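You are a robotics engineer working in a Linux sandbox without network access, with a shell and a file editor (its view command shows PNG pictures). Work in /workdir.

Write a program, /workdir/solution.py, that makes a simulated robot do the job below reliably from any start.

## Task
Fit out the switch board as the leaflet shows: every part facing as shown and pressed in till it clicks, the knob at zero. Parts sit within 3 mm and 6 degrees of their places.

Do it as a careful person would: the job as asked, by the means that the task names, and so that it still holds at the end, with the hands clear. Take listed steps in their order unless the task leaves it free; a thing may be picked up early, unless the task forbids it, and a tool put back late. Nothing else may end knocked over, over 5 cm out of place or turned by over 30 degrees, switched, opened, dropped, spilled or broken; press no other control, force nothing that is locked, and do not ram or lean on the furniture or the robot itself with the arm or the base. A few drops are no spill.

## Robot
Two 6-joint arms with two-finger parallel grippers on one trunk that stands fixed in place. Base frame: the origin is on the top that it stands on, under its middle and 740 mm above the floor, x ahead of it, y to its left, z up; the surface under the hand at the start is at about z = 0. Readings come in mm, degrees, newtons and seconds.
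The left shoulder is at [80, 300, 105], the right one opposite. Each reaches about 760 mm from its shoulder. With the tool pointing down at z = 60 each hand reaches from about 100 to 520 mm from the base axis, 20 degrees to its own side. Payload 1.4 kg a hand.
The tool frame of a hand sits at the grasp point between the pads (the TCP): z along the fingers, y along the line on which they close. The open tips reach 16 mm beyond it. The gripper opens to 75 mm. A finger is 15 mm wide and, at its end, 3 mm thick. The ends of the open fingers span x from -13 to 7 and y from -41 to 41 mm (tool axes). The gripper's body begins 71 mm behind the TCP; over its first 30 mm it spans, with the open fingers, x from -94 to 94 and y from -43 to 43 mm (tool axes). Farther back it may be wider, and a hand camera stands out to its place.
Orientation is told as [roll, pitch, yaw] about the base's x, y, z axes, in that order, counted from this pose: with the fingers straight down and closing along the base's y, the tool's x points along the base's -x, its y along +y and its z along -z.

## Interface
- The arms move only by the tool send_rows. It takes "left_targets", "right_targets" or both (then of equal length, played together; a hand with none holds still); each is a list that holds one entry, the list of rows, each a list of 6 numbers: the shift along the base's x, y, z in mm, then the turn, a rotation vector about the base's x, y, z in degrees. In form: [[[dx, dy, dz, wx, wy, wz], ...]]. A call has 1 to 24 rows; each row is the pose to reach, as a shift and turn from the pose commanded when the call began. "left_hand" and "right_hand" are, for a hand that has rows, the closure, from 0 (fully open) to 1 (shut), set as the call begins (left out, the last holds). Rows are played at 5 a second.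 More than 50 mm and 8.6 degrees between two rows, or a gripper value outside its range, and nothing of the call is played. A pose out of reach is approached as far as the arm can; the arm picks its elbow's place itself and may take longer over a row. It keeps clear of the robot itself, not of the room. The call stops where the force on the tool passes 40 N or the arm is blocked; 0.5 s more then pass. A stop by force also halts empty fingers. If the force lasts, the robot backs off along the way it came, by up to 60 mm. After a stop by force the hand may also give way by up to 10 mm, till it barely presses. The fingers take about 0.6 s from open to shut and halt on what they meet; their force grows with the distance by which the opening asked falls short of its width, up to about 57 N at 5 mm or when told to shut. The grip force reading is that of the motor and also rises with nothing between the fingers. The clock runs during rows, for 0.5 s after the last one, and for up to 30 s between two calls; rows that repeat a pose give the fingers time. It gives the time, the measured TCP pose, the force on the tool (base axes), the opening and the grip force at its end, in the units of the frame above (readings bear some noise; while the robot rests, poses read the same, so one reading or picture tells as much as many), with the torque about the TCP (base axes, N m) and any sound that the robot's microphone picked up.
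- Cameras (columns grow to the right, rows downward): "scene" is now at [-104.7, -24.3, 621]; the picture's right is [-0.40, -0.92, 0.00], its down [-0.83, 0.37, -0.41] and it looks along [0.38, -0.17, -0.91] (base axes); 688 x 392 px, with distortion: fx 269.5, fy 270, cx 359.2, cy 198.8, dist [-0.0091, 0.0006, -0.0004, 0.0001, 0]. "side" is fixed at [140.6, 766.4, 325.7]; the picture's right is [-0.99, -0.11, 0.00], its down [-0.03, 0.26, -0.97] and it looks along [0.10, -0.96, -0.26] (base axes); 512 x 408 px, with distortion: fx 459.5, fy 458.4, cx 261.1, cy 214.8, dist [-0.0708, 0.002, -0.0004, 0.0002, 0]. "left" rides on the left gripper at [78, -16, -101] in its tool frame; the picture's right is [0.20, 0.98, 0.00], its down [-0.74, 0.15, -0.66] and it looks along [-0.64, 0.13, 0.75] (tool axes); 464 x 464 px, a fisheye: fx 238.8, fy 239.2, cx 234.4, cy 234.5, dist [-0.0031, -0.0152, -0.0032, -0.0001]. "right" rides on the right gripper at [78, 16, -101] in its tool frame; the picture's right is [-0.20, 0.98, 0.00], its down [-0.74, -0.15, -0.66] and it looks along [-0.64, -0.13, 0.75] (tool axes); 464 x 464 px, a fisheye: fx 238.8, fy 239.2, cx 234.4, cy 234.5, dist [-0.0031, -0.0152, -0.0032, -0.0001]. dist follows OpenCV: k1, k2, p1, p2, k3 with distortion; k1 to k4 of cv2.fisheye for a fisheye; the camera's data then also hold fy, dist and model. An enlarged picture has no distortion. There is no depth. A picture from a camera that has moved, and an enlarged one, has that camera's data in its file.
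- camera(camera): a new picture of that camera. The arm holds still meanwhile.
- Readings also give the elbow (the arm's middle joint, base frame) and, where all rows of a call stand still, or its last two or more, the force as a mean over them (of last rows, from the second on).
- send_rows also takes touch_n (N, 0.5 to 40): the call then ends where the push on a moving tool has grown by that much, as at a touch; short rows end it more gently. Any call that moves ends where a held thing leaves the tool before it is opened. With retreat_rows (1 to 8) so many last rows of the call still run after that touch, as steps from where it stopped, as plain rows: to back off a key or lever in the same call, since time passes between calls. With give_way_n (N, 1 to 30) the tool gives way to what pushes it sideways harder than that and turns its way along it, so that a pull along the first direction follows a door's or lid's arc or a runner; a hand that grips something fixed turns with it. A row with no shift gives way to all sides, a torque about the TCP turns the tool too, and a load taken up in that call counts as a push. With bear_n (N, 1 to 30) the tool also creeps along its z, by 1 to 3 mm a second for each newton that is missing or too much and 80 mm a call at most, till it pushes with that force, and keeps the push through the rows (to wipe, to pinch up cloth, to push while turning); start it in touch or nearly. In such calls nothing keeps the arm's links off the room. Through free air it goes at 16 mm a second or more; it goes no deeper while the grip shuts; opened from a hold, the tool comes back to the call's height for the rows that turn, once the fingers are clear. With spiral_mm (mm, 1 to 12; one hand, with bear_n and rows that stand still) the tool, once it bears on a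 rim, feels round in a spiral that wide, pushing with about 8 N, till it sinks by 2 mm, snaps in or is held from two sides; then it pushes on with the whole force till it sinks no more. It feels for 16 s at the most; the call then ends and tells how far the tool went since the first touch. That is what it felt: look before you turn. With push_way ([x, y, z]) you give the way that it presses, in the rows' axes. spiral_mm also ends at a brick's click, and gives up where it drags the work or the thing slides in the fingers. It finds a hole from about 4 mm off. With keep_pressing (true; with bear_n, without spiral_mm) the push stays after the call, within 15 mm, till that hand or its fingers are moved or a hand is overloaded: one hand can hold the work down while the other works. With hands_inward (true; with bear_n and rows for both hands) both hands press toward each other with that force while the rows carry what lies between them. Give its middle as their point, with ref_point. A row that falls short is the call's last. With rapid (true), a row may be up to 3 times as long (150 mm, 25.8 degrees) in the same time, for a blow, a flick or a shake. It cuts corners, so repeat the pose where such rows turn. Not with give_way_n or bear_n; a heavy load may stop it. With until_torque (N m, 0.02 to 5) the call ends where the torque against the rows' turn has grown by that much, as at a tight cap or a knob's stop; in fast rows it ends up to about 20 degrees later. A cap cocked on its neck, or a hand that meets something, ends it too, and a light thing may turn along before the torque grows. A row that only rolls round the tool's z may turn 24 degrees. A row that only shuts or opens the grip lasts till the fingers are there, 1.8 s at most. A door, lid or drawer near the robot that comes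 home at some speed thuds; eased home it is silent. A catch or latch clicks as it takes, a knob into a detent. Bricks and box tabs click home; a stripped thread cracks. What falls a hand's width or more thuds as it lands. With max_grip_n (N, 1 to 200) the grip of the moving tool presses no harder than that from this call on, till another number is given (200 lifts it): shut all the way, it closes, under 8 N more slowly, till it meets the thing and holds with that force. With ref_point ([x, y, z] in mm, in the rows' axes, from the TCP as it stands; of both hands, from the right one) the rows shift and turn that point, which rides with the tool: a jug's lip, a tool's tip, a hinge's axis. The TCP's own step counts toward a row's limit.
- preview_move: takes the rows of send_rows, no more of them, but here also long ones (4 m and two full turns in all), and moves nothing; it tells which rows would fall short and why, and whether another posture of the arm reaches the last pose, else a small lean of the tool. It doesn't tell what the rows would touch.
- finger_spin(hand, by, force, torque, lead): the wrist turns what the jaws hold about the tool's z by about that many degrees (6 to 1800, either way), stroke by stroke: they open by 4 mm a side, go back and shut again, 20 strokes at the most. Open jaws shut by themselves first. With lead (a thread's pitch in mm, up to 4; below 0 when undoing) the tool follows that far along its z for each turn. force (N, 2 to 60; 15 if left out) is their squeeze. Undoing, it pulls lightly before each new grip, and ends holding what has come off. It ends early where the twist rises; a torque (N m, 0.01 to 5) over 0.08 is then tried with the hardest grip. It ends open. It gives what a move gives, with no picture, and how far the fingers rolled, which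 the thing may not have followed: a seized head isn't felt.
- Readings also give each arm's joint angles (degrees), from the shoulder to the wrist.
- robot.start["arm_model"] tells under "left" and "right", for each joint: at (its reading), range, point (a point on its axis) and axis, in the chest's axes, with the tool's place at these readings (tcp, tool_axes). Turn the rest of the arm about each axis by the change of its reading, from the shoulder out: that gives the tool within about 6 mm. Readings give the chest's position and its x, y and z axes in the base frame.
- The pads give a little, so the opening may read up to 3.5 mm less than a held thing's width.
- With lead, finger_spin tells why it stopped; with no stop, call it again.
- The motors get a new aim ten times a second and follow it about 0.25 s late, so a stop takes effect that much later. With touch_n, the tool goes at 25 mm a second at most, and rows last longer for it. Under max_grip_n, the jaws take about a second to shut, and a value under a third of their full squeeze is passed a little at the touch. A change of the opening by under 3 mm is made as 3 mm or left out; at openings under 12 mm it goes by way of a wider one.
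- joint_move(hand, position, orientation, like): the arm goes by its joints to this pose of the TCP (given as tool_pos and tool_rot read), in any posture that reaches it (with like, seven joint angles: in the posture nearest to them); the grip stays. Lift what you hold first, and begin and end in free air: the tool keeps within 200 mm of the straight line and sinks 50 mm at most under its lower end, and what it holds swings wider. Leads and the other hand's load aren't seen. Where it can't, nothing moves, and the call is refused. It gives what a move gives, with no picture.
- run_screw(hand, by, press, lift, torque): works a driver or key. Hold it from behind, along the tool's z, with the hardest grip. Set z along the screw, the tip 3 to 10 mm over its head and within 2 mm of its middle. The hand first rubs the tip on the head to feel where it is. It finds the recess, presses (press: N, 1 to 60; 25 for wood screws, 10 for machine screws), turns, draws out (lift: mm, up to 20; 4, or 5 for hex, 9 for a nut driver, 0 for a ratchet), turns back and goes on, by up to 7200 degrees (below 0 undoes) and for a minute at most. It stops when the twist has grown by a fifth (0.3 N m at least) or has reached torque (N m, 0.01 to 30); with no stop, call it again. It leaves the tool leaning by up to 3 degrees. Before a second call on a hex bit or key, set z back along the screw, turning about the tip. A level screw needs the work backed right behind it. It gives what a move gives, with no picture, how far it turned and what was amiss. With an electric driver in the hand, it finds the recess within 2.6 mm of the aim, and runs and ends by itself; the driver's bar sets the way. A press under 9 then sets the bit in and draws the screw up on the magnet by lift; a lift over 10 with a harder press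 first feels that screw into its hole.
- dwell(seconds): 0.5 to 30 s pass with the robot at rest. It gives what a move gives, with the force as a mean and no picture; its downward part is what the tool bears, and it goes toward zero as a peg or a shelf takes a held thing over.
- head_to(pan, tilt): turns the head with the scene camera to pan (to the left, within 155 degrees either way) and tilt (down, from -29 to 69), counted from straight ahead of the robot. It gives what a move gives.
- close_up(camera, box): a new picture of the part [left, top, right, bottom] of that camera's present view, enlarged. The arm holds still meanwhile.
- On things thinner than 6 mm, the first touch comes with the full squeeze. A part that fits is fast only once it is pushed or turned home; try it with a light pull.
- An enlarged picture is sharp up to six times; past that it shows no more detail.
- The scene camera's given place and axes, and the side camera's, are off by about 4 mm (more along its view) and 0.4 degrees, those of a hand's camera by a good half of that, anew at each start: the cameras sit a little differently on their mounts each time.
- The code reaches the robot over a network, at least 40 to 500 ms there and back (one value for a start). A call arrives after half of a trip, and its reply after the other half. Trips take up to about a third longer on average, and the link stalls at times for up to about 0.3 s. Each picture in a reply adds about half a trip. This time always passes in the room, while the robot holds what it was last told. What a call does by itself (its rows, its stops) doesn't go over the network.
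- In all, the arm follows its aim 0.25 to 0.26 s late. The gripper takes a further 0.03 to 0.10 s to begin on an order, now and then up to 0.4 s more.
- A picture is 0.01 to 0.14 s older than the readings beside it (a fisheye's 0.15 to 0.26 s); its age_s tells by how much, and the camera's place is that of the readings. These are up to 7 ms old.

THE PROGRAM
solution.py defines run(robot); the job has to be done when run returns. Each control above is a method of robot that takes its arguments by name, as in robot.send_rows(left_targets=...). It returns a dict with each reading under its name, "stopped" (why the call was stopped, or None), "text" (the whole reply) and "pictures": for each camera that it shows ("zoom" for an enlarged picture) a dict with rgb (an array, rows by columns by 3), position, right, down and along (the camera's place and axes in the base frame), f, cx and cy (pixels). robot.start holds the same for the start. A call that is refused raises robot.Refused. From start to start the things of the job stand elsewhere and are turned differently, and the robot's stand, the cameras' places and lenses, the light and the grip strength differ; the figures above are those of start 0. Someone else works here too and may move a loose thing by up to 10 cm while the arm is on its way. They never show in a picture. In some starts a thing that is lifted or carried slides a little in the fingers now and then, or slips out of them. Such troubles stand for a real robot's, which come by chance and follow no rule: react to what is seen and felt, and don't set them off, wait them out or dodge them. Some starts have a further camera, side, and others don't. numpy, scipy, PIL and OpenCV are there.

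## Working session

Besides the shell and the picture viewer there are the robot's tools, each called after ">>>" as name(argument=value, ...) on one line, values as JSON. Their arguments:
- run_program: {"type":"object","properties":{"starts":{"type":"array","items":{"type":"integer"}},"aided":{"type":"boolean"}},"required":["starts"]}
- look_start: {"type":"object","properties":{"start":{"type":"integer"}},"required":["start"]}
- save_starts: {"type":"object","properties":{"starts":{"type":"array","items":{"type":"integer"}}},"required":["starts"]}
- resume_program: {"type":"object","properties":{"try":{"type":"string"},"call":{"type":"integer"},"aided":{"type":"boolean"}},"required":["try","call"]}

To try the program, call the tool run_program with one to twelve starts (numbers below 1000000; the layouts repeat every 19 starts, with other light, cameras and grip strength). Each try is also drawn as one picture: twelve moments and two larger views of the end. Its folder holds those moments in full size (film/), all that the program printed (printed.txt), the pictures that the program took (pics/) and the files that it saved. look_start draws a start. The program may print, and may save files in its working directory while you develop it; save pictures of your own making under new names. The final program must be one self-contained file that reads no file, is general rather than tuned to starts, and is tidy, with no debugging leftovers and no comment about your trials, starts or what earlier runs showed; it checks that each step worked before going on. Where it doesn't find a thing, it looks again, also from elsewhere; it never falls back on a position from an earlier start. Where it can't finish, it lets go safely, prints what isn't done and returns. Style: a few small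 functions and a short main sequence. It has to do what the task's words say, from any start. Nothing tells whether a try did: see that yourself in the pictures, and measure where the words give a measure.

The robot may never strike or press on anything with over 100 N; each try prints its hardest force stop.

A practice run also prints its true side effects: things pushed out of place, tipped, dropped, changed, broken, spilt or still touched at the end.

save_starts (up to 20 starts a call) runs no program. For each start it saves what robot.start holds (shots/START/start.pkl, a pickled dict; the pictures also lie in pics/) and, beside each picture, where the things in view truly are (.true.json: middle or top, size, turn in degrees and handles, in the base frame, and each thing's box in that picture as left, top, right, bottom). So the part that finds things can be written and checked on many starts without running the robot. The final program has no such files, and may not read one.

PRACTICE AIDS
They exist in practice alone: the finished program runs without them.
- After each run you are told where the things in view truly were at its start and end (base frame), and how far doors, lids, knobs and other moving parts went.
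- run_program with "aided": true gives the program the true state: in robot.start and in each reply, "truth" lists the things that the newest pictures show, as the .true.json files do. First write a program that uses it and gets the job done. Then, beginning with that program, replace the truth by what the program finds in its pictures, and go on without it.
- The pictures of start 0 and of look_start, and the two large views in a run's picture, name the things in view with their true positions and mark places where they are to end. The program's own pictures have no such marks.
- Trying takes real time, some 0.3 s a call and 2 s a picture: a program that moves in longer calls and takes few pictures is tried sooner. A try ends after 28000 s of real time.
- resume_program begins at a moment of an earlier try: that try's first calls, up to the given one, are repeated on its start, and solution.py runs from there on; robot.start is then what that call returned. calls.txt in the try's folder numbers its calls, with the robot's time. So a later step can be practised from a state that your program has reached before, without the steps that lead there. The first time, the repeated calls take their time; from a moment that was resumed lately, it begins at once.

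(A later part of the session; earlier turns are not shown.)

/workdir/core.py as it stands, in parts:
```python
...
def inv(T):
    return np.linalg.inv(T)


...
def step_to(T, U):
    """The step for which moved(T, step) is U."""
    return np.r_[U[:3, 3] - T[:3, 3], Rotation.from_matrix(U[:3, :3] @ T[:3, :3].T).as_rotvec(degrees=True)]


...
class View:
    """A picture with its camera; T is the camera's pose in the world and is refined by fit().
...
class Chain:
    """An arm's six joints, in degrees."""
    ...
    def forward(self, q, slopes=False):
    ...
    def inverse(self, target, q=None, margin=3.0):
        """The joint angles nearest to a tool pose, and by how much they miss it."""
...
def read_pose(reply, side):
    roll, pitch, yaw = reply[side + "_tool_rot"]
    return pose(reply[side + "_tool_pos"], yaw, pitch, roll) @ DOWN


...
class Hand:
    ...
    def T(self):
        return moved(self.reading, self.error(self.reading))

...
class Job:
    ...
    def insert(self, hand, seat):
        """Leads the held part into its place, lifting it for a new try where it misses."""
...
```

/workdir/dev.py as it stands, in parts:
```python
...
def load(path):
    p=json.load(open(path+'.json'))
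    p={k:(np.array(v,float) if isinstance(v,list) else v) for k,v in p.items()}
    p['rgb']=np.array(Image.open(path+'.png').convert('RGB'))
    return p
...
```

```bash
cd /workdir; for s in 106 112 109 111 98 96 95 101 107 105; do echo "=== $s"; awk '/^PART cover/,/^PART carrier/' runs/017_start$s/printed.txt | grep -E 'PART|pick|lies|MISHAP|insert|clicks|push|SELECT|width' | cut -c1-150 | head -22; done
```

```text
=== 106
PART cover 0 0 t 699.8
  pick right 14 0 [ 298.54 -292.57   24.09] opening 39.5
   pick [ 0.12  0.71 -1.17 -0.06 -0.05  0.25] ('cover', 0.84, 463)
   width 20.5
   insert [-0.06  0.65 -1.16  0.08 -0.06  0.21] ('box', 0.82, 585)
   insert [ 0.57  1.08  1.4  -0.16 -0.01  0.19] ('box', 0.79, 488)
   lies 9.6 [-0.6  -0.64  5.39  2.87 -0.08 -0.06]
MISHAP 742.5 the cover lies on top of its place
the cover lies on top of its place
  pick left 14 180 [328.83  -9.1   43.61] opening 39.5
   pick [ 1.04 -2.03 -2.52 -0.68  0.13 -0.24] ('cover', 0.69, 360)
MISHAP 761.6 the fingers missed the cover
  SELECT tra:0.84 tra:0.63 lam:0.58 car:0.68 kno:0.88 | missing ['box', 'cover'] | rest [(0.47, 'carrier'), (0.46, 'carrier'), (0.46, 'carrier')]
  SELECT lam:0.58 tra:0.63 tra:0.86 car:0.73 kno:0.89 | missing ['box', 'cover'] | rest [(0.47, 'carrier'), (0.46, 'carrier'), (0.46, 'carrier')]
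  SELECT lam:0.58 tra:0.63 tra:0.86 car:0.73 kno:0.89 | missing ['box', 'cover'] | rest [(0.47, 'carrier'), (0.46, 'carrier'), (0.46, 'carrier')]
  SELECT lam:0.58 tra:0.63 tra:0.86 car:0.73 kno:0.89 | missing ['box', 'cover'] | rest [(0.64, 'carrier'), (0.63, 'carrier'), (0.63, 'carrier')]
  SELECT lam:0.58 tra:0.63 tra:0.86 car:0.73 kno:0.89 | missing ['box', 'cover'] | rest [(0.64, 'carrier'), (0.63, 'carrier'), (0.63, 'carrier')]
  SELECT tra:0.86 kno:0.89 tra:0.75 car:0.75 lam:0.67 | missing ['box', 'cover'] | rest [(0.71, 'carrier'), (0.64, 'carrier'), (0.63, 'carrier')]
  SELECT tra:0.86 kno:0.89 tra:0.75 car:0.75 lam:0.67 | missing ['box', 'cover'] | rest [(0.71, 'carrier'), (0.64, 'carrier'), (0.63, 'carrier')]
  SELECT tra:0.86 kno:0.89 tra:0.75 car:0.75 lam:0.67 | missing ['box', 'cover'] | rest [(0.71, 'carrier'), (0.64, 'carrier'), (0.63, 'carrier')]
  SELECT tra:0.86 kno:0.89 tra:0.75 car:0.75 lam:0.67 | missing ['box', 'cover'] | rest [(0.71, 'carrier'), (0.64, 'carrier'), (0.63, 'carrier')]
MISHAP 900.1 not found: box, cover
=== 112
PART cover 0 0 t 1003.0
  pick right 14 0 [ 340.56 -429.05   23.97] opening 39.5
   pick [-1.42 -0.09  0.02 -0.21 -0.14  0.06] ('cover', 0.87, 462)
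   width 20.5
   insert [-0.01  0.77 -0.59  0.12 -0.09 -0.04] ('box', 0.75, 577)
   insert [ 0.7   1.86  0.93 -0.05 -0.01  0.11] ('box', 0.71, 491)
   lies 9.7 [-0.68 -1.45  9.09 -0.26  0.3  -0.35]
MISHAP 1045.0 the cover lies on top of its place
the cover lies on top of its place
  pick right 14 0 [ 360.52 -129.47   47.11] opening 39.5
   pick [-1.75  0.28 -1.55 -0.08  0.63  0.17] ('cover', 0.63, 454)
   width 20.5
   insert [-0.19  0.71 -0.59 -0.16 -0.09 -0.17] ('box', 0.76, 586)
   insert [ 0.81  1.18  1.2   0.01 -0.33 -0.32] ('box', 0.71, 495)
   lies 9.2 [-0.8  -0.29  5.38  2.58  0.23  0.21]
MISHAP 1072.7 the cover lies on top of its place
the cover lies on top of its place
  pick right 14 0 [ 360.38 -128.32   43.29] opening 35.5
   pick [ 0.38 -0.64 -3.35  0.1   0.03  0.05] ('cover', 0.62, 418)
MISHAP 1088.2 the fingers missed the cover
  SELECT tra:0.82 tra:0.62 kno:0.85 car:0.73 lam:0.59 | missing ['box', 'cover'] | rest [(0.41, 'carrier'), (0.41, 'carrier'), (0.4, 'carrier')]
  SELECT tra:0.82 kno:0.85 lam:0.59 tra:0.67 car:0.77 | missing ['box', 'cover'] | rest [(0.77, 'knob'), (0.76, 'knob'), (0.41, 'carrier')]
=== 109
PART cover 0 0 t 638.7
  pick right 14 0 [ 323.96 -308.69   23.69] opening 39.5
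   pick [ 0.05  0.4   0.38  0.12 -0.4  -0.09] ('cover', 0.81, 469)
   width 20.5
   insert [ 0.71 -0.07  0.88  0.05  0.17 -0.01] ('box', 0.75, 536)
   insert [ 1.25 -1.11  1.42 -0.06 -0.04 -0.15] ('box', 0.75, 485)
   lies 9.2 [-1.54  0.23  8.68 -0.29 -0.21  0.21]
MISHAP 678.1 the cover lies on top of its place
the cover lies on top of its place
  pick left 14 180 [355.56 -40.6   46.98] opening 39.5
   pick [ 1.32 -2.04  1.73 -0.21 -0.34 -0.32] ('cover', 0.7, 382)
   width 20.5
   insert [-0.25 -0.61 -0.68 -0.02  0.06 -0.23] ('box', 0.84, 772)
   insert [-0.2  -0.66  1.66  0.26 -0.   -0.18] ('box', 0.83, 721)
   lies 3.7 [ 1.13  0.02  1.93 -0.02  1.25  0.29]
   push 10 True [ 0.11 -0.62  1.61] [-0.1  0.2 10.8]
   push 15 True [ 0.41 -0.93  2.51] [ 2.3 -2.5 16.7]
   push 20 True [ 1.22 -1.93  3.49] [-2.4  2.8 17.6]
   push 25 True [ 1.63 -2.87  6.1 ] [-1.5  1.6 22.8]
   clicks 1 left 14 [ 2.5 -3.5  0.8]
PART carrier -2.5 -1 t 733.0
=== 111
PART cover 0 0 t 695.2
  pick right 14 0 [ 355.11 -339.59   24.65] opening 39.5
   pick [-0.71 -0.99 -0.22  0.13 -0.17 -0.29] ('cover', 0.88, 452)
   width 20.7
   insert [-0.84  1.34 -1.41  0.06  0.42  0.17] ('box', 0.8, 566)
   insert [-0.1  -0.3  -1.43  0.22 -0.09 -0.05] ('box', 0.8, 593)
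   insert [ 1.33  0.72  1.43 -0.1   0.04 -0.02] ('box', 0.77, 473)
   lies 9.3 [-1.46 -0.96  8.93 -0.23 -0.02  0.15]
MISHAP 738.0 the cover lies on top of its place
the cover lies on top of its place
  pick left 14 180 [343.19 -73.01  47.  ] opening 39.5
   pick [ 0.19 -0.2   0.7  -0.19 -0.13 -0.04] ('cover', 0.64, 382)
   width 20.7
   insert [ 1.45  0.6  -3.36  0.29  0.16 -0.04] ('box', 0.8, 748)
   insert [-0.47 -0.43  0.61  0.34  0.19  0.11] ('box', 0.79, 798)
   insert [-0.64  0.01  0.1   0.29  0.14 -0.03] ('box', 0.79, 703)
   lies 3.7 [ 1.05  0.22  1.95 -0.14  1.22  0.21]
   clicks 1 left 14 [-2.1  3.  -1.5]
PART carrier -2.5 -1 t 797.3
=== 98
PART cover 0 0 t 699.9
  pick right 14 0 [ 346.01 -273.35   24.12] opening 39.5
   pick [-0.35 -0.05  0.4   0.05 -0.05  0.09] ('cover', 0.88, 452)
   width 20.6
   insert [ 0.08 -0.21  0.15  0.15  0.16  0.09] ('box', 0.83, 566)
   insert [ 1.26 -1.83  0.94 -0.46 -0.04  0.18] ('box', 0.82, 486)
   lies 9.2 [-1.45  2.    9.01 -0.1  -0.12  0.02]
MISHAP 743.2 the cover lies on top of its place
the cover lies on top of its place
  pick left 14 180 [357.44  -0.29  46.92] opening 39.5
   pick [-1.14 -0.26 -2.33  0.25  0.03 -0.31] ('cover', 0.68, 363)
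   width 20.6
   insert [-0.78  0.64 -1.47  0.04  0.28 -0.15] ('box', 0.82, 791)
   insert [-0.75  1.07  2.92  0.43  0.13 -0.08] ('box', 0.8, 696)
   lies 3.5 [ 1.26 -0.07  1.8  -0.35  1.14  0.05]
   push 10 True [ 1.83 -2.89  0.82] [ 1.1 -0.4 11. ]
   push 15 True [ 3.23 -3.28  2.2 ] [-2.1  0.9 14.5]
   push 20 True [ 3.78 -3.94  4.47] [-0.7 -2.  19.3]
   clicks 1 left 14 [-1.1  0.8  0.6]
PART carrier -2.5 -1 t 796.3
=== 96
PART cover 0 0 t 634.8
  pick right 14 0 [ 356.8  -272.62   25.03] opening 39.5
   pick [-0.23  0.3   1.52  0.26 -0.13  0.08] ('cover', 0.85, 429)
   width 20.5
   insert [-0.01  0.16 -0.33 -0.1   0.31 -0.04] ('box', 0.79, 561)
   insert [-0.46 -0.3   2.61  0.07 -0.54  0.29] ('box', 0.78, 471)
   lies 4.8 [ 1.29  0.75  2.31 -0.07  1.7  -0.04]
   push 10 True [-1.19  1.37  0.16] [-1.6 -0.7 10.9]
   push 15 True [-0.89  1.96  0.65] [-0.2  0.3 17.1]
   push 20 True [-0.29  2.24  2.21] [-2.7 -1.6 20.5]
   clicks 1 right 14 [-1.9 -3.1  0.2]
PART carrier -2.5 -1 t 696.4
=== 95
PART cover 0 0 t 880.3
  pick right 2 0 [ 286.01 -385.86   25.71] opening 39.5
   pick [-0.55 -0.63 -0.23 -0.   -0.06 -0.13] ('cover', 0.84, 431)
   width 20.5
   insert [ 0.03  0.73 -0.87 -0.31  0.01 -0.26] ('box', 0.75, 606)
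   insert [ 0.96  0.86  1.73 -0.32  0.06  0.05] ('box', 0.73, 486)
   lies 2.6 [-0.81  0.85  1.47 -0.35 -0.66  0.28]
   push 10 True [ 1.46  0.95 -0.84] [ 2.2  1.2 14.3]
   push 15 True [ 2.35  1.33 -0.55] [-0.4  0.9 16.8]
   push 20 True [3.22 2.33 1.83] [ 1.4  1.5 21.1]
   clicks 1 right 14 [1.9 0.7 1.2]
PART carrier -2.5 -1 t 937.4
=== 101
PART cover 0 0 t 1132.7
  pick right 2 0 [ 319.98 -387.23   24.06] opening 39.5
   pick [-0.39 -0.18 -0.42  0.02  0.02  0.02] ('cover', 0.88, 423)
   width 20.5
   insert [ 0.17 -0.    0.75 -0.21 -0.25 -0.24] ('box', 0.78, 600)
   insert [ 0.04 -0.6   4.31  0.13  0.15 -0.32] ('box', 0.77, 572)
   lies 2.8 [-0.96  0.56  1.66 -0.21 -0.74  0.33]
   push 10 True [-0.53  0.98 -0.68] [ 1.1 -0.3 12.6]
   push 15 True [-0.75  1.48 -0.18] [ 0.9  0.1 18.6]
   push 20 True [-0.07  1.8   1.12] [ 0.3  0.9 22.2]
   clicks 1 right 14 [-0.5 -0.9  1.6]
PART carrier -2.5 -1 t 1200.8
=== 107
PART cover 0 0 t 935.3
  pick right 14 0 [ 319.66 -321.87   24.29] opening 39.5
   pick [ 0.38 -0.22  0.41 -0.15 -0.22 -0.03] ('cover', 0.85, 468)
   width 20.4
   insert [-0.57 -0.42 -1.    0.06  0.17 -0.49] ('box', 0.81, 588)
   insert [-1.14 -0.82  1.12 -0.12  0.32 -0.08] ('box', 0.78, 491)
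   lies 3.3 [ 1.    0.41  1.7   0.3   1.05 -0.06]
   push 10 True [-0.28  1.01  0.13] [ 0.8  0.5 11.7]
   push 15 True [0.32 0.89 0.63] [ 1.4  0.6 16.7]
   push 20 True [0.71 1.08 2.14] [ 0.9 -0.3 20.7]
   clicks 1 right 14 [1.9 0.1 1.9]
PART carrier -2.5 -1 t 1006.7
=== 105
PART cover 0 0 t 935.1
  pick right 8 180 [ 293.9  -480.56   23.83] opening 39.5
   pick [-0.88 -1.12  0.46  0.08 -0.07 -0.33] ('cover', 0.86, 409)
   width 20.5
   insert [-0.23 -0.18 -0.48  0.2   0.65 -0.18] ('box', 0.76, 926)
   insert [-0.76 -0.34  3.63  0.69 -0.18 -0.02] ('box', 0.78, 726)
   lies 2.3 [ 0.16  0.02  1.94 -0.17 -0.18 -0.41]
   push 10 True [ 0.68 -0.49 -0.62] [ 0.4  1.4 12. ]
   push 15 True [ 2.69 -1.61 -0.08] [-0.4  0.  16.1]
   push 20 True [ 2.88 -1.01  1.45] [ 0.7  0.5 20.1]
   clicks 1 right 14 [ 1.2 -0.8  1.5]
PART carrier -2.5 -1 t 1010.8
```

```bash
cd /workdir; awk '/^PART fuse/,/^PART cover/' runs/017_start105/printed.txt | cut -c1-210 | tail -32; echo ......;  awk '/^PART carrier/,/^END/' runs/017_start105/printed.txt | grep -v '#' | cut -c1-200 | head -90
```

```text
   align [ 0.08 -0.63 -0.59  0.16  0.06 -0.19] ('fuse', 0.76, 174)
    #227 look 0.74 [ 0.23  0.37 -0.22  0.12  0.04  0.02]
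   pick [ 0.63  1.26  0.81  0.09 -0.    0.66] ('fuse', 0.81, 174)
   width 43.6
    #228 examine 0.65 [-1.43  0.27 -0.42 -0.39 -1.08 -0.48] cam [-0.85 -0.17 -0.37] sq [ 0.27 -0.38 -0.48]
    #229 look 0.8 [ 2.09  0.72  0.66 -0.09  0.08 -0.2 ]
    #230 examine 0.7 [ 0.11 -0.04 -0.4   0.08 -0.23  0.2 ] cam [-0.11  0.09 -0.15] sq [ 0.24 -0.3  -0.28]
   approach [ -6.91  10.91 -24.88   3.31   1.9   -0.16] ('box', 0.72, 571)
    #231 look 0.78 [ 0.06  0.27 -1.13 -0.07 -0.01  0.24]
    #232 examine 0.67 [-0.01  0.16 -0.4  -0.22 -0.26  0.11] cam [ 0.09 -0.02 -0.24] sq [ 0.4  -0.52 -0.18]
   align [ 0.24 -0.9   3.51  0.36  0.17 -0.14] ('box', 0.72, 488)
    #233 look 0.78 [ 0.71  0.56  1.49  0.07 -0.15  0.18]
    #234 examine 0.7 [ 0.06  0.03  0.13 -0.06  0.3  -0.  ] cam [ 0.01 -0.01 -0.24] sq [ 0.42 -0.58 -0.18]
   insert [ 0.36 -1.01  1.11 -0.47 -0.09 -0.18] ('box', 0.74, 494)
    #235 look 0.72 [ 0.35  0.25 -0.29  0.05  0.06  0.05]
    #236 examine 0.66 [-0.52  0.01 -0.06  0.03 -1.08 -0.03] cam [-0.05  0.01 -0.25] sq [ 0.44 -0.55 -0.22]
   insert [ 0.37  0.58  6.58  1.24 -0.31  0.66] ('box', 0.69, 439)
    #237 look 0.71 [ 0.2  -1.45  0.7  -0.03 -0.1  -0.18]
   lies 3.0 [-0.14  1.25  2.48  1.81 -0.83  0.78]
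  press
   >> 909.1 heard: snap
   >> 909.1 stopped in row 3 (left hand): the force on the tool passed its limit at 65 N (the readings are from after the stop); the commanded pose is now the measured one
   relax [-1.3  4.  -0.9]
MISHAP 910.0 the left arm was stopped on its way
the left arm was stopped on its way
  press
    #238 look 0.81 [ 0.01 -0.22  0.65 -0.19  0.17 -0.11]
   approach [ -0.75  -3.98 -48.01  -1.65   0.14  -0.71] ('box', 0.84, 1265)
    #239 look 0.82 [0.46 0.54 0.26 0.12 0.06 0.29]
   align [-1.3  -1.37  0.26 -0.93  0.02 -0.89] ('box', 0.84, 1205)
   clicks 1 right 14 [0.5 0.4 1.7]
PART cover 0 0 t 935.1
......
PART carrier -2.5 -1 t 1010.8
  pick left 14 -150 [233.01  93.59   5.99] opening 35.0
   approach [ -1.27   4.22 -74.17   0.8   -0.29   0.77] ('carrier', 0.75, 52)
   align [-0.48  0.41 -3.45  0.26  0.23  0.42] ('carrier', 0.68, 59)
   pick [-0.05  0.18 -1.77  0.02 -0.06  0.25] ('carrier', 0.72, 61)
   width 15.5
   approach [ -9.49  14.66 -24.49   3.53   1.61   0.7 ] ('box', 0.76, 826)
   align [ 0.38 -0.23 14.99 -0.07 -0.55  0.26] ('box', 0.7, 385)
   insert [-1.08  1.72 -6.68  2.49  1.77 -0.24] ('box', 0.74, 550)
   align [-0.77  1.2   0.2   0.73  0.41 -0.01] ('box', 0.74, 500)
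   align [-13.09  23.12 -12.7    6.04   3.03   0.58] ('box', 0.76, 746)
   align [-8.13 17.62  1.95  3.91  1.59 -0.1 ] ('box', 0.74, 588)
   align [-2.72  8.   -2.28  2.35  1.49 -0.51] ('box', 0.24, 563)
   align [0.05 2.06 2.43 0.48 0.68 0.2 ] ('box', 0.73, 467)
   align [-5.45 10.87  1.7   2.78  1.54  0.07] ('box', 0.74, 542)
   align [ -1.38   2.89 -11.39   3.03   1.5    0.03] ('box', 0.75, 601)
   align [ 4.46 -5.51  1.86  0.19  0.14 -0.16] ('box', 0.71, 412)
   align [-13.4   22.75 -19.67   7.03   3.45   0.11] ('box', 0.03, 795)
MISHAP 1079.2 the left hand doesn't come to its place
the left hand doesn't come to its place
  SELECT tra:0.57 tra:0.53 box:0.69 lam:0.61 kno:0.82 | missing [] | rest [(0.21, 'tray'), (0.18, 'knob'), (0.17, 'knob')]
  SURVEY 1087.9 box(323,-188,-0;-92) tra(319,95,0;91) tra(314,-479,-0;97) kno(413,-471,4;-86) lam(233,25,6;-85) car(233,93,6;-89)
   approach [ -6.78  -5.91 -22.07   4.66   2.35  -1.51] ('box', 0.76, 725)
   align [-18.37  26.9   -0.76   7.48   3.86   0.19] ('box', 0.75, 693)
   align [ 0.88  1.78 -8.62  2.61  1.55 -0.36] ('box', 0.75, 567)
   align [-12.85  24.73  -0.19   7.04   3.06   0.19] ('box', 0.76, 677)
   align [-22.98  39.86   6.53   9.5    5.23  -0.29] ('box', 0.74, 660)
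   align [-8.39 16.78  2.56  4.93  2.59  0.36] ('box', 0.75, 570)
   align [-12.78  23.8    3.55   6.3    3.22   0.23] ('box', 0.75, 636)
   align [-15.34  26.86   4.76   7.01   3.51   0.07] ('box', 0.76, 650)
   align [-4.88  5.95  6.66  1.66  1.53 -0.34] ('box', 0.73, 452)
   align [-8.01 18.26  1.99  3.4   0.84  0.13] ('box', 0.77, 561)
MISHAP 1141.6 the left hand doesn't come to its place
the left hand doesn't come to its place
  SELECT tra:0.57 tra:0.53 box:0.68 kno:0.81 lam:0.58 | missing [] | rest [(0.21, 'tray'), (0.17, 'knob'), (0.17, 'knob')]
  SURVEY 1153.3 box(315,-177,-0;-92) tra(318,94,0;91) tra(313,-479,-0;97) kno(412,-472,4;-86) lam(232,25,6;-86) car(233,93,6;-89)
   approach [ -0.66   2.65 -19.13   3.25   0.06  -1.12] ('box', 0.76, 679)
   align [-5.74  8.19 -2.52  0.78  0.6   0.13] ('box', 0.75, 544)
   align [ 2.15 -3.77  0.47 -1.14 -1.44 -0.5 ] ('box', 0.73, 416)
   align [ 1.7  -3.81  4.48 -1.07 -1.05 -0.31] ('box', 0.71, 381)
   align [ 1.12 -1.28 -2.59 -0.21  0.94  0.21] ('box', 0.73, 451)
   align [-2.26  0.32  5.5   0.21 -0.64 -0.01] ('box', 0.72, 396)
   align [ 0.62  0.44 -2.71 -0.11  0.54  0.06] ('box', 0.72, 445)
   insert [ 2.78  1.95 -3.76  0.58 -0.15  0.82] ('box', 0.73, 429)
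   align [-0.98  2.44 -3.25  1.05  0.49  0.19] ('box', 0.74, 487)
   align [-13.78  39.07  -6.79   7.74   3.71   0.49] ('box', 0.76, 712)
   align [-2.66  5.01 -0.73  1.18  0.87 -0.14] ('box', 0.74, 490)
   align [-6.88 10.46  2.25  1.23  0.76  0.53] ('box', 0.76, 504)
   align [ 1.77 -2.35  2.32 -1.22 -1.26 -0.64] ('box', 0.07, 386)
   align [ 1.84  2.44 -5.56  0.95  0.73  0.3 ] ('box', 0.57, 489)
   align [-0.75  2.11 -5.17  0.93  0.51  0.08] ('box', 0.75, 510)
   align [-0.95  2.29  0.6  -0.2   0.16 -0.18] ('box', 0.73, 440)
   align [-1.4   0.7  -0.61  0.28  0.49 -0.2 ] ('box', 0.73, 453)
   insert [-0.58  2.1  -3.07  0.53 -0.4  -0.03] ('box', 0.73, 443)
   align [ 0.94  1.05 11.95 -0.17 -1.61 -0.25] ('box', 0.7, 337)
   >> 1242.0 stopped in row 4 (left hand): the force on the tool passed its limit at 40 N (the readings are from after the stop); the commanded pose is now the measured one
   relax [ 0.  -0.7  0.1]
MISHAP 1242.9 the left arm was stopped on its way
the left arm was stopped on its way
   approach [-15.42  29.23 -25.35   7.52   3.76   0.26] ('box', 0.02, 763)
   align [ 0.16 -2.23 -4.09 -0.21  0.86 -0.23] ('box', 0.73, 482)
   align [-0.53 -0.01 -2.01  0.54  0.24  0.08] ('box', 0.74, 467)
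   insert [-3.01  4.8   3.73  0.21  0.23  0.17] ('box', 0.72, 409)
   align [ 0.87  0.08 -1.37  0.19 -0.43  0.05] ('box', 0.72, 439)
   insert [ 0.52 -1.18  3.42  0.36 -0.59 -0.24] ('box', 0.71, 371)
   insert [ 0.08  0.74  1.28  1.13 -0.08 -0.28] ('box', 0.7, 355)
   >> 1270.1 heard: snap
   push 10 True [ 2.45 -0.35  3.99] [-1.7  1.4 14.2]
   clicks 1 left 9 [-4.5  7.4 -4.6]
PART knob 2 1 t 1276.1
  pick right 14 -90 [ 411.71 -471.55    4.  ] opening 45.0
   approach [ -9.07  -3.43 -92.68  -4.17   2.63  -2.24] ('knob', 0.77, 84)
   align [ 0.32 -8.19 -4.25  1.17  2.8  -0.4 ] ('knob', 0.66, 86)
   align [-1.66 -1.02 -3.43 -0.41  1.04 -0.12] ('knob', 0.7, 86)
   pick [-0.4  -0.88 -0.88 -0.34  0.35  0.77] ('knob', 0.61, 86)
   width 25.9
   approach [ -6.95   5.31 -23.51   1.41   1.61  -0.35] ('box', 0.75, 300)
   align [-2.    1.7  -0.49  0.37  1.03 -0.45] ('box', 0.7, 295)
   align [-1.5   0.46  0.63  0.06  0.44 -0.32] ('box', 0.72, 298)
   align [-0.94 -1.18 -0.33 -0.02  0.1  -0.21] ('box', 0.73, 306)
   align [-0.79  0.02  1.13  0.14  0.16 -0.09] ('box', 0.73, 304)
   insert [-0.01  0.24 -0.01  0.14  0.09 -0.08] ('box', 0.72, 312)
   insert [ 0.71 -0.74  5.23 -0.22 -0.21 -0.14] ('box', 0.73, 337)
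   push 10 True [ 1.57 -0.13  0.27] [-0.5 -0.7 12.2]
   push 15 True [ 3.38 -0.03  0.79] [-0.6  0.2 15.9]
   >> 1329.7 heard: snap
   push 20 True [ 4.1  -0.25  2.42] [ 1.7  0.6 18.9]
   clicks 1 right 15 [1.1 0.6 0.3]
PART lamp 1 -1 t 1335.3
  pick right 14 0 [231.97  24.74   6.  ] opening 60.0
```

```bash
cd /workdir; awk '/^PART carrier/,/^END/' runs/017_start105/printed.txt | cut -c1-140 | sed -n 10,42p; grep -n -E ' (8[89][0-9]|9[01][0-9])\.[0-9]' runs/017_start105/calls.txt | cut -c1-420 | tail -22
```

```text
    #263 examine 0.85 [ 0.07  0.3  -0.59 -0.15 -1.13  0.1 ] cam [-0.99 -0.17 -0.48] sq [ 0.3  -0.17  0.04]
    #264 look 0.69 [ 1.95  0.27 -0.91 -0.61  0.24  0.1 ]
    #265 examine 0.87 [-0.08 -0.01  0.31  0.14  0.5  -0.06] cam [-0.15 -0.02 -0.2 ] sq [ 0.29 -0.02  0.01]
   approach [ -9.49  14.66 -24.49   3.53   1.61   0.7 ] ('box', 0.76, 826)
    #266 look 0.65 [ 1.32 -1.46 -0.49 -0.22  0.33 -0.19]
    #267 examine 0.94 [-0.79 -0.11 -0.26  0.17 -1.31 -0.05] cam [-0.08 -0.05 -0.17] sq [ 0.17  0.16 -0.03]
   align [ 0.38 -0.23 14.99 -0.07 -0.55  0.26] ('box', 0.7, 385)
    #268 look 0.66 [-0.3  -0.98  1.37 -0.11 -0.09  0.26]
    #269 examine 0.87 [-0.73  0.18  0.06 -0.44 -2.22  0.16] cam [-0.24  0.39 -0.08] sq [ 0.36 -0.3   0.05]
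   insert [-1.08  1.72 -6.68  2.49  1.77 -0.24] ('box', 0.74, 550)
    #270 look 0.66 [ 0.83 -0.87 -1.7   0.14  0.33  0.23]
    #271 examine 0.85 [ 0.09  0.05 -0.   -0.08  0.31  0.06] cam [-0.05  0.03 -0.11] sq [ 0.4  -0.39  0.07]
   align [-0.77  1.2   0.2   0.73  0.41 -0.01] ('box', 0.74, 500)
    #272 look 0.7 [ 0.51 -0.13  1.38 -0.02  0.22  0.39]
    #273 examine 0.83 [-0.05 -0.01  0.13  0.14  0.07 -0.  ] cam [-0.27  0.07 -0.2 ] sq [ 0.39 -0.25  0.05]
   align [-13.09  23.12 -12.7    6.04   3.03   0.58] ('box', 0.76, 746)
    #274 look 0.69 [-1.01  0.06 -1.22  0.24  0.35  0.27]
    #275 examine 0.86 [-0.01 -0.19 -0.16  0.39 -0.37 -0.08] cam [-0.3   0.06 -0.22] sq [ 0.2   0.14 -0.02]
   align [-8.13 17.62  1.95  3.91  1.59 -0.1 ] ('box', 0.74, 588)
    #276 look 0.68 [-0.29 -0.37  0.32  0.06  0.03  0.45]
    #277 examine 0.89 [-0.06  0.15 -0.01 -0.33 -0.19  0.2 ] cam [0.14 0.37 0.14] sq [ 0.34 -0.21  0.04]
   align [-2.72  8.   -2.28  2.35  1.49 -0.51] ('box', 0.24, 563)
    #278 look 0.68 [ 0.14 -0.38 -0.07  0.17  0.09  0.07]
    #279 examine 0.84 [-0.    0.05 -0.19 -0.12  0.21  0.06] cam [-0.14  0.12 -0.21] sq [ 0.39 -0.34  0.06]
   align [0.05 2.06 2.43 0.48 0.68 0.2 ] ('box', 0.73, 467)
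    #280 look 0.68 [1.04 0.34 0.79 0.08 0.12 0.01]
    #281 examine 0.87 [-0.14  0.   -0.01 -0.02 -0.46  0.07] cam [-0.17  0.07 -0.19] sq [ 0.39 -0.37  0.06]
   align [-5.45 10.87  1.7   2.78  1.54  0.07] ('box', 0.74, 542)
    #282 look 0.67 [ 0.03 -0.72  0.86  0.07 -0.14  0.34]
    #283 examine 0.91 [-0.29 -0.07 -0.29  0.16 -0.55  0.03] cam [-0.27  0.51 -0.33] sq [ 0.32 -0.21  0.03]
   align [ -1.38   2.89 -11.39   3.03   1.5    0.03] ('box', 0.75, 601)
    #284 look 0.66 [ 0.38 -0.39 -0.47  0.13  0.34  0.22]
    #285 examine 0.86 [ 0.04 -0.02 -0.28  0.   -0.04  0.05] cam [-0.03 -0.   -0.15] sq [ 0.31 -0.22  0.03]
533:533 890.4 s camera
534:534 891.1 s close_up
535:535 893.6 s send_rows
536:536 893.8 s camera
537:537 894.4 s close_up
538:538 896.6 s send_rows
539:539 896.7 s camera
540:540 897.4 s close_up
541:541 900.0 s send_rows
542:542 900.1 s camera
543:543 900.8 s close_up
544:544 902.7 s send_rows
545:545 904.7 s send_rows
546:546 904.9 s camera
547:547 905.8 s preview_move
548:548 907.5 s send_rows
549:549 909.1 s send_rows
550:550 910.0 s joint_move
551:551 912.0 s send_rows
552:552 917.6 s send_rows
553:553 919.7 s send_rows
554:554 919.9 s preview_move
```

```bash
cd /workdir; ls runs/017_start105 runs/017_start105/pics | head -20; cat > /tmp/q.py <<'E'
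import sys; sys.path.insert(0,'/workdir')
from dev import *
import core as C,pickle
np.set_printoptions(precision=1,suppress=True,linewidth=200)
run,side,idx=sys.argv[1],sys.argv[2],eval(sys.argv[3])
st=pickle.load(open(f'/workdir/shots/{int(run.split("start")[1])%19}/start.pkl','rb'))
ch=C.Chain(st['arm_model'][side],st['chest position']); print(ch.range.T)
lens=C.inv(C.read_pose(st,side))@C.View(st['pictures'][side]).T
S=pickle.load(open(f'runs/{run}/shots.pkl','rb'))
for i in idx:
    if S[i][0]!='look': continue
    d=dict(S[i][1],rgb=np.zeros((4,4,3),np.uint8)); R=C.View(d).T@C.inv(lens); q,m=ch.inverse(R,margin=0)
    J=ch.forward(q,True)[1]
    print(i,R[:3,3],'q',q,round(m,1),'sink',12*np.linalg.solve(J,[0,0,-1,0,0,0]),'true-read',C.step_to(R,S[i][2]@C.inv(lens)))
E
python3 /tmp/q.py 017_start105 left "list(range(229,239))+list(range(264,290))"
```

```text
runs/017_start105:
calls.txt
film
film.png
pics
printed.txt
shots.pkl
solution.py

runs/017_start105/pics:
000_left.json
000_left.png
000_right.json
000_right.png
000_scene.json
000_scene.png
000_side.json
000_side.png
005_scene.json
005_scene.png
[[-148.  -88.    2.  -88.    2. -118.]
 [ 173.  118.  175.   88.  178.  118.]]
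229 [ 289.3 -151.4  125.6] q [ 63.6  59.5  13.8  88.   84.1 -29.2] 0.4 sink [     -0.  -103928.9  212717.9 -108789.       -0.        0. ] true-read [  8.2  11.1 -13.3   3.    2.    1.5]
231 [ 283.7 -141.9   97.9] q [ 63.5  52.6  33.6  78.9  83.7 -29.3] 0.0 sink [ 0.  -2.3  7.2 -4.9 -0.   0. ] true-read [  7.4  11.3 -14.3   3.2   2.    1.8]
233 [ 283.1 -142.7   86.5] q [ 63.6  52.7  36.   77.1  83.5 -29.4] 0.0 sink [-0.  -1.8  6.1 -4.4  0.   0. ] true-read [  8.2  11.9 -13.2   3.2   1.8   2. ]
235 [ 283.  -143.8   75.2] q [ 63.5  50.8  42.2  72.3  82.9 -30.1] 0.0 sink [ 0.  -1.   4.6 -3.6 -0.   0. ] true-read [  8.4  12.  -14.2   3.2   1.8   1.9]
237 [ 283.2 -142.5  111.6] q [ 63.3  56.9  22.   86.1  82.5 -30.2] 0.0 sink [  0.   -7.6  17.9 -10.3   0.   -0. ] true-read [  8.2   9.2 -12.    2.9   1.6   1.5]
238 [ 288.3 -125.2  113.3] q [ 62.   52.5  27.   85.8 102.6 118. ] 169.4 sink [ 0.  -4.7 11.9 -7.2  0.   0. ] true-read [ 3.8 -2.7 -4.7 -0.6  1.8  0.9]
264 [ 290.9 -155.2  123.9] q [63.2 59.9 13.8 85.7 90.  -0.9] 0.4 sink [    -0.  -59269.2 121311.1 -62041.9      0.      -0. ] true-read [ 11.4  11.1 -14.2   2.3   2.1   1.4]
266 [ 282.8 -142.6   85. ] q [63.4 52.5 36.8 75.2 90.1 -0.4] 0.0 sink [-0.  -1.7  5.9 -4.2 -0.   0. ] true-read [ 11.3  11.  -15.2   2.6   2.3   1.4]
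268 [ 283.4 -142.   101.8] q [63.4 53.6 31.  79.3 90.5 -0.1] 0.0 sink [ 0.  -2.9  8.4 -5.5 -0.  -0. ] true-read [ 11.5   9.2 -13.4   2.2   2.    1.5]
270 [ 283.7 -142.4   98.9] q [63.2 61.  17.1 87.4 89.9 -0.5] 0.0 sink [  0.  -19.5  42.4 -22.9   0.   -0. ] true-read [ 11.   10.1 -14.5   2.4   2.1   1.6]
272 [ 293.3 -161.7  111.5] q [63.3 61.5 13.8 84.2 90.  -0.6] 0.7 sink [      0.  -492938.1 1008919.3 -515981.3      -0.        0. ] true-read [ 11.6   9.9 -14.1   2.3   2.3   1.6]
274 [ 289.6 -157.5   97.9] q [63.5 62.9 13.8 85.4 90.3  0.2] 0.5 sink [     -0.  -244962.8  501378.1 -256415.2      -0.        0. ] true-read [ 10.3  10.2 -15.3   2.5   2.5   1.9]
276 [ 284.7 -149.3  100.8] q [63.6 60.5 17.6 85.6 90.6  0.4] 0.0 sink [ -0.  -16.7  36.5 -19.9  -0.    0. ] true-read [  9.3  10.3 -14.1   2.6   2.3   2.1]
278 [ 282.6 -143.8   96.5] q [63.6 62.5 14.7 88.  90.5 -0.2] 2.9 sink [ -0.  -74.6 155.  -80.5  -0.   -0. ] true-read [  9.6  10.1 -14.2   2.5   2.4   2.1]
280 [ 287.8 -151.6   97.5] q [63.3 62.9 13.8 86.9 90.1 -0.1] 0.8 sink [     -0.    83462.6 -170823.9   87361.3      -0.       -0. ] true-read [ 10.1  10.7 -14.6   2.5   2.4   1.8]
282 [ 283.6 -142.7  109.3] q [63.2 61.1 14.3 88.  89.9 -0.2] 5.0 sink [  -0.  -141.4  291.8 -150.4    0.    -0. ] true-read [ 10.2   8.8 -13.3   2.3   2.    2. ]
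284 [ 278.9 -136.2   96.2] q [63.4 59.  21.5 86.7 90.2  0.2] 0.0 sink [ -0.   -7.6  18.  -10.4   0.   -0. ] true-read [  9.9   9.9 -14.    2.5   2.3   2. ]
286 [ 293.  -159.6  115.5] q [63.2 61.  13.8 84.6 90.2  0. ] 0.6 sink [       0.   4364682.9 -8933376.4  4568693.6        0.         0. ] true-read [ 11.5   9.2 -11.7   1.9   2.1   1.7]
288 [ 289.8 -132.9  119. ] q [62.1 50.8 32.2 79.6 90.1  0.4] 0.0 sink [-0.  -2.9  8.4 -5.4 -0.  -0. ] true-read [  8.9  10.  -12.7   2.8   2.1   1. ]
```

```bash
cd /workdir; awk '/^PART regulator/,/^END/' runs/017_start113/printed.txt | grep -v '#' | cut -c1-260 | uniq -c | head -40; grep -E 'MISHAP' runs/017_start113/printed.txt; echo; grep -v '#' runs/017_start97/printed.txt | grep -E 'PART|pick [lr]|relay|NOT|MISHAP|SURVEY|>>' | grep -v snap | cut -c1-400 | uniq -c
```

```text
      1 PART regulator 2 1 t 514.0
      1   pick left 14 180 [351.62 147.7    4.11] opening 62.0
      1    approach [ -1.1    1.25 -70.83   0.97   1.11  -0.65] ('regulator', 0.79, 216)
      1    align [-1.41 -1.58 -1.92  0.48  0.04 -0.03] ('regulator', 0.74, 220)
      1    pick [-0.21  0.06  1.16 -0.08  0.2  -0.  ] ('regulator', 0.65, 220)
      1    width 43.6
      1   relay [140.   0.]
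      1    approach [  2.98  -2.33 -68.68   0.7    0.62   0.71] None
      1    align [-0.55 -1.29 -0.95  1.43 -0.78  0.2 ] None
      1   pick right 14 0 [139.78  -0.3   -0.05] opening 62.0
      1 MISHAP 558.7 the regulator isn't where it was
      1 the regulator isn't where it was
      1   SELECT tra:0.53 box:0.70 car:0.71 kno:0.74 lam:0.63 tra:0.66 gey:0.80 pil:0.80 fus:0.87 cov:0.78 reg:0.68 | missing [] | rest [(0.41, 'carrier'), (0.37, 'regulator'), (0.36, 'fuse')]
      1   SURVEY 565.0 box(375,-53,-0;-83) tra(350,194,-0;90) tra(343,-358,0;13) fus(275,240,4;-90) gey(355,212,4;-90) pil(275,283,4;-90) cov(320,-361,24;-77) kno(434,-334,4;-78) car(276,194,6;-90) reg(90,-33,0;-87) lam(276,124,6;-86)
      5   NOT CLEAR right
      1   pick left 14 180 [ 90.1  -32.86   0.  ] opening 62.0
      1    approach [  3.78   5.64 -72.75   2.8    4.02   0.54] ('regulator', 0.69, 210)
      1    align [-1.81  0.41 -1.1  -0.2   0.21  0.07] ('regulator', 0.5, 220)
      1    >> 618.5 left hand out of reach, approached as far as the arm can: row 6 (row 6: the arm would meet the robot's body; short by 8.0 mm and 0.0 degrees)
      1    relax [ 0.9 -0.2  3. ]
      1 MISHAP 619.5 the left arm was stopped on its way
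      1 the left arm was stopped on its way
      5   NOT CLEAR right
      1   NOT CLEAR left
      1   NOT CLEAR right
      1   NOT CLEAR left
      1   NOT CLEAR right
      1   NOT CLEAR left
      1   NOT CLEAR right
      1   NOT CLEAR left
      1   NOT CLEAR right
      1   NOT CLEAR left
      1   NOT CLEAR right
      1   NOT CLEAR left
      1   NOT CLEAR right
      1   NOT CLEAR left
      1   NOT CLEAR right
      1   NOT CLEAR left
      1   NOT CLEAR right
      1   NOT CLEAR left
MISHAP 558.7 the regulator isn't where it was
MISHAP 619.5 the left arm was stopped on its way
MISHAP 2626.8 the regulator is out of reach
MISHAP 4714.1 the regulator is out of reach
MISHAP 6799.0 the regulator is out of reach
MISHAP 8872.8 the regulator is out of reach
MISHAP 8872.8 too many setbacks

      1 PART switch -2.5 1 t 0.0
      1   SURVEY 6.2 tra(180,107,0;135) box(379,-77,-0;-49) tra(573,-296,0;51) pil(63,114,4;-45) kno(636,-213,4;-45) car(126,51,6;-45) soc(126,163,4;-45) swi(300,102,4;-45) swi(269,132,4;-45) fus(94,83,4;-46) swi(176,225,4;-45) swi(207,194,4;-45) gey(170,119,4;-46) cov(562,-304,24;-39) swi(239,163,4;-43) lam(176,2,6;-50) reg(213,76,4;-45)
      1   pick left 14 180 [299.98 101.57   4.  ] opening 62.0
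      1 PART switch -1.5 1 t 136.6
      1   pick left 14 180 [269.79 133.24   4.12] opening 62.0
      1 PART switch -0.5 1 t 208.0
      1   pick left 14 180 [238.5  164.35   4.07] opening 62.0
      1 PART switch 0.5 1 t 297.7
      4   NOT CLEAR left
      1   pick left 2 180 [207.05 195.07   4.04] opening 62.0
      1   relay [ 120. -100.]
      1   pick right 14 0 [ 119.02 -104.13   -0.01] opening 62.0
      1 PART switch 2.5 -1 t 435.3
    146   NOT CLEAR left
      1 MISHAP 440.6 the switch is out of reach
      1   SURVEY 555.6 tra(179,106,0;135) box(373,-72,-0;-49) tra(572,-296,0;51) pil(62,114,4;-45) kno(635,-213,4;-45) car(126,51,6;-45) soc(125,163,4;-45) fus(93,83,4;-46) gey(169,119,4;-45) swi(175,224,4;-45) cov(561,-303,24;-39) lam(175,2,6;-50) reg(212,76,4;-45)
      7   NOT CLEAR left
      1   pick right 32 0 [175.15 224.47   4.  ] opening 62.0
      1   relay [ 120. -100.]
      1   pick right 14 0 [ 120.46 -102.01   -0.35] opening 62.0
      1 PART socket 1 -1 t 756.6
      1   pick right 14 0 [125.18 163.01   4.32] opening 62.0
      1 MISHAP 770.1 the socket isn't where it was
      1   SURVEY 781.5 tra(179,106,0;135) box(372,-72,-0;-49) tra(572,-295,0;51) pil(62,114,4;-45) kno(634,-213,4;-45) car(126,51,6;-45) soc(128,166,4;-46) fus(93,83,4;-46) gey(169,119,4;-46) cov(561,-303,24;-39) lam(175,2,6;-50) reg(212,76,4;-45)
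      1   pick right 14 0 [128.18 165.67   4.  ] opening 62.0
      1 PART regulator 2 1 t 911.4
      1   pick right 2 0 [210.9   74.85   3.89] opening 62.0
      1 PART geyser -0.5 -1 t 999.4
      1   pick left 14 180 [168.16 119.64   3.75] opening 62.0
      1 PART pilot -1.5 -1 t 1082.4
      1   pick left 14 180 [ 60.96 114.68   4.01] opening 62.0
      1 PART fuse -2.5 -1 t 1181.5
      1   pick left 14 180 [91.39 83.88  4.62] opening 62.0
      1 PART cover 0 0 t 1268.2
      1   pick right 26 180 [ 558.91 -305.74   24.15] opening 39.5
      1 MISHAP 1290.6 the fingers don't get round the cover
      1   pick right 26 180 [ 559.81 -304.74   23.66] opening 39.5
      1    >> 1300.0 stopped in row 4 (right hand): the force on the tool passed its limit at 40 N (the readings are from after the stop); the commanded pose is now the measured one
      1 MISHAP 1301.2 the right arm was stopped on its way
      1   pick right 26 180 [ 559.73 -304.81   23.22] opening 35.5
      1 MISHAP 1509.5 the cover doesn't go in
      1 MISHAP 1714.7 the cover doesn't go in
      1 MISHAP 1873.5 the cover lies on top of its place
      1   pick right 14 0 [373.66 -71.2   46.94] opening 31.5
      1 PART carrier -2.5 -1 t 1988.4
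      1   pick left 14 165 [124.71  51.02   5.97] opening 35.0
      1 PART knob 2 1 t 2054.8
      1   pick right 32 -120 [ 633.72 -217.85    4.08] opening 45.0
      1   relay [ 120. -100.]
      1   pick right 14 -75 [ 120.22 -102.54    0.01] opening 45.0
      1 MISHAP 2144.2 the knob isn't where it was
      1   SURVEY 2150.8 tra(181,105,0;135) tra(573,-289,0;141) box(376,-71,-0;-49) kno(116,-93,0;-56) lam(177,1,6;-48)
      1   pick right 14 -120 [116.49 -93.41   0.  ] opening 45.0
      1 PART lamp 1 -1 t 2233.1
      1   pick right 14 0 [178.85   2.78   6.4 ] opening 60.0
      1 MISHAP 2239.2 the lamp isn't where it was
      1   SURVEY 2250.3 tra(180,105,0;135) tra(573,-289,0;141) box(375,-72,-0;-49) lam(176,0,6;-48)
      1   pick right 14 0 [176.26   0.22   6.  ] opening 60.0
```

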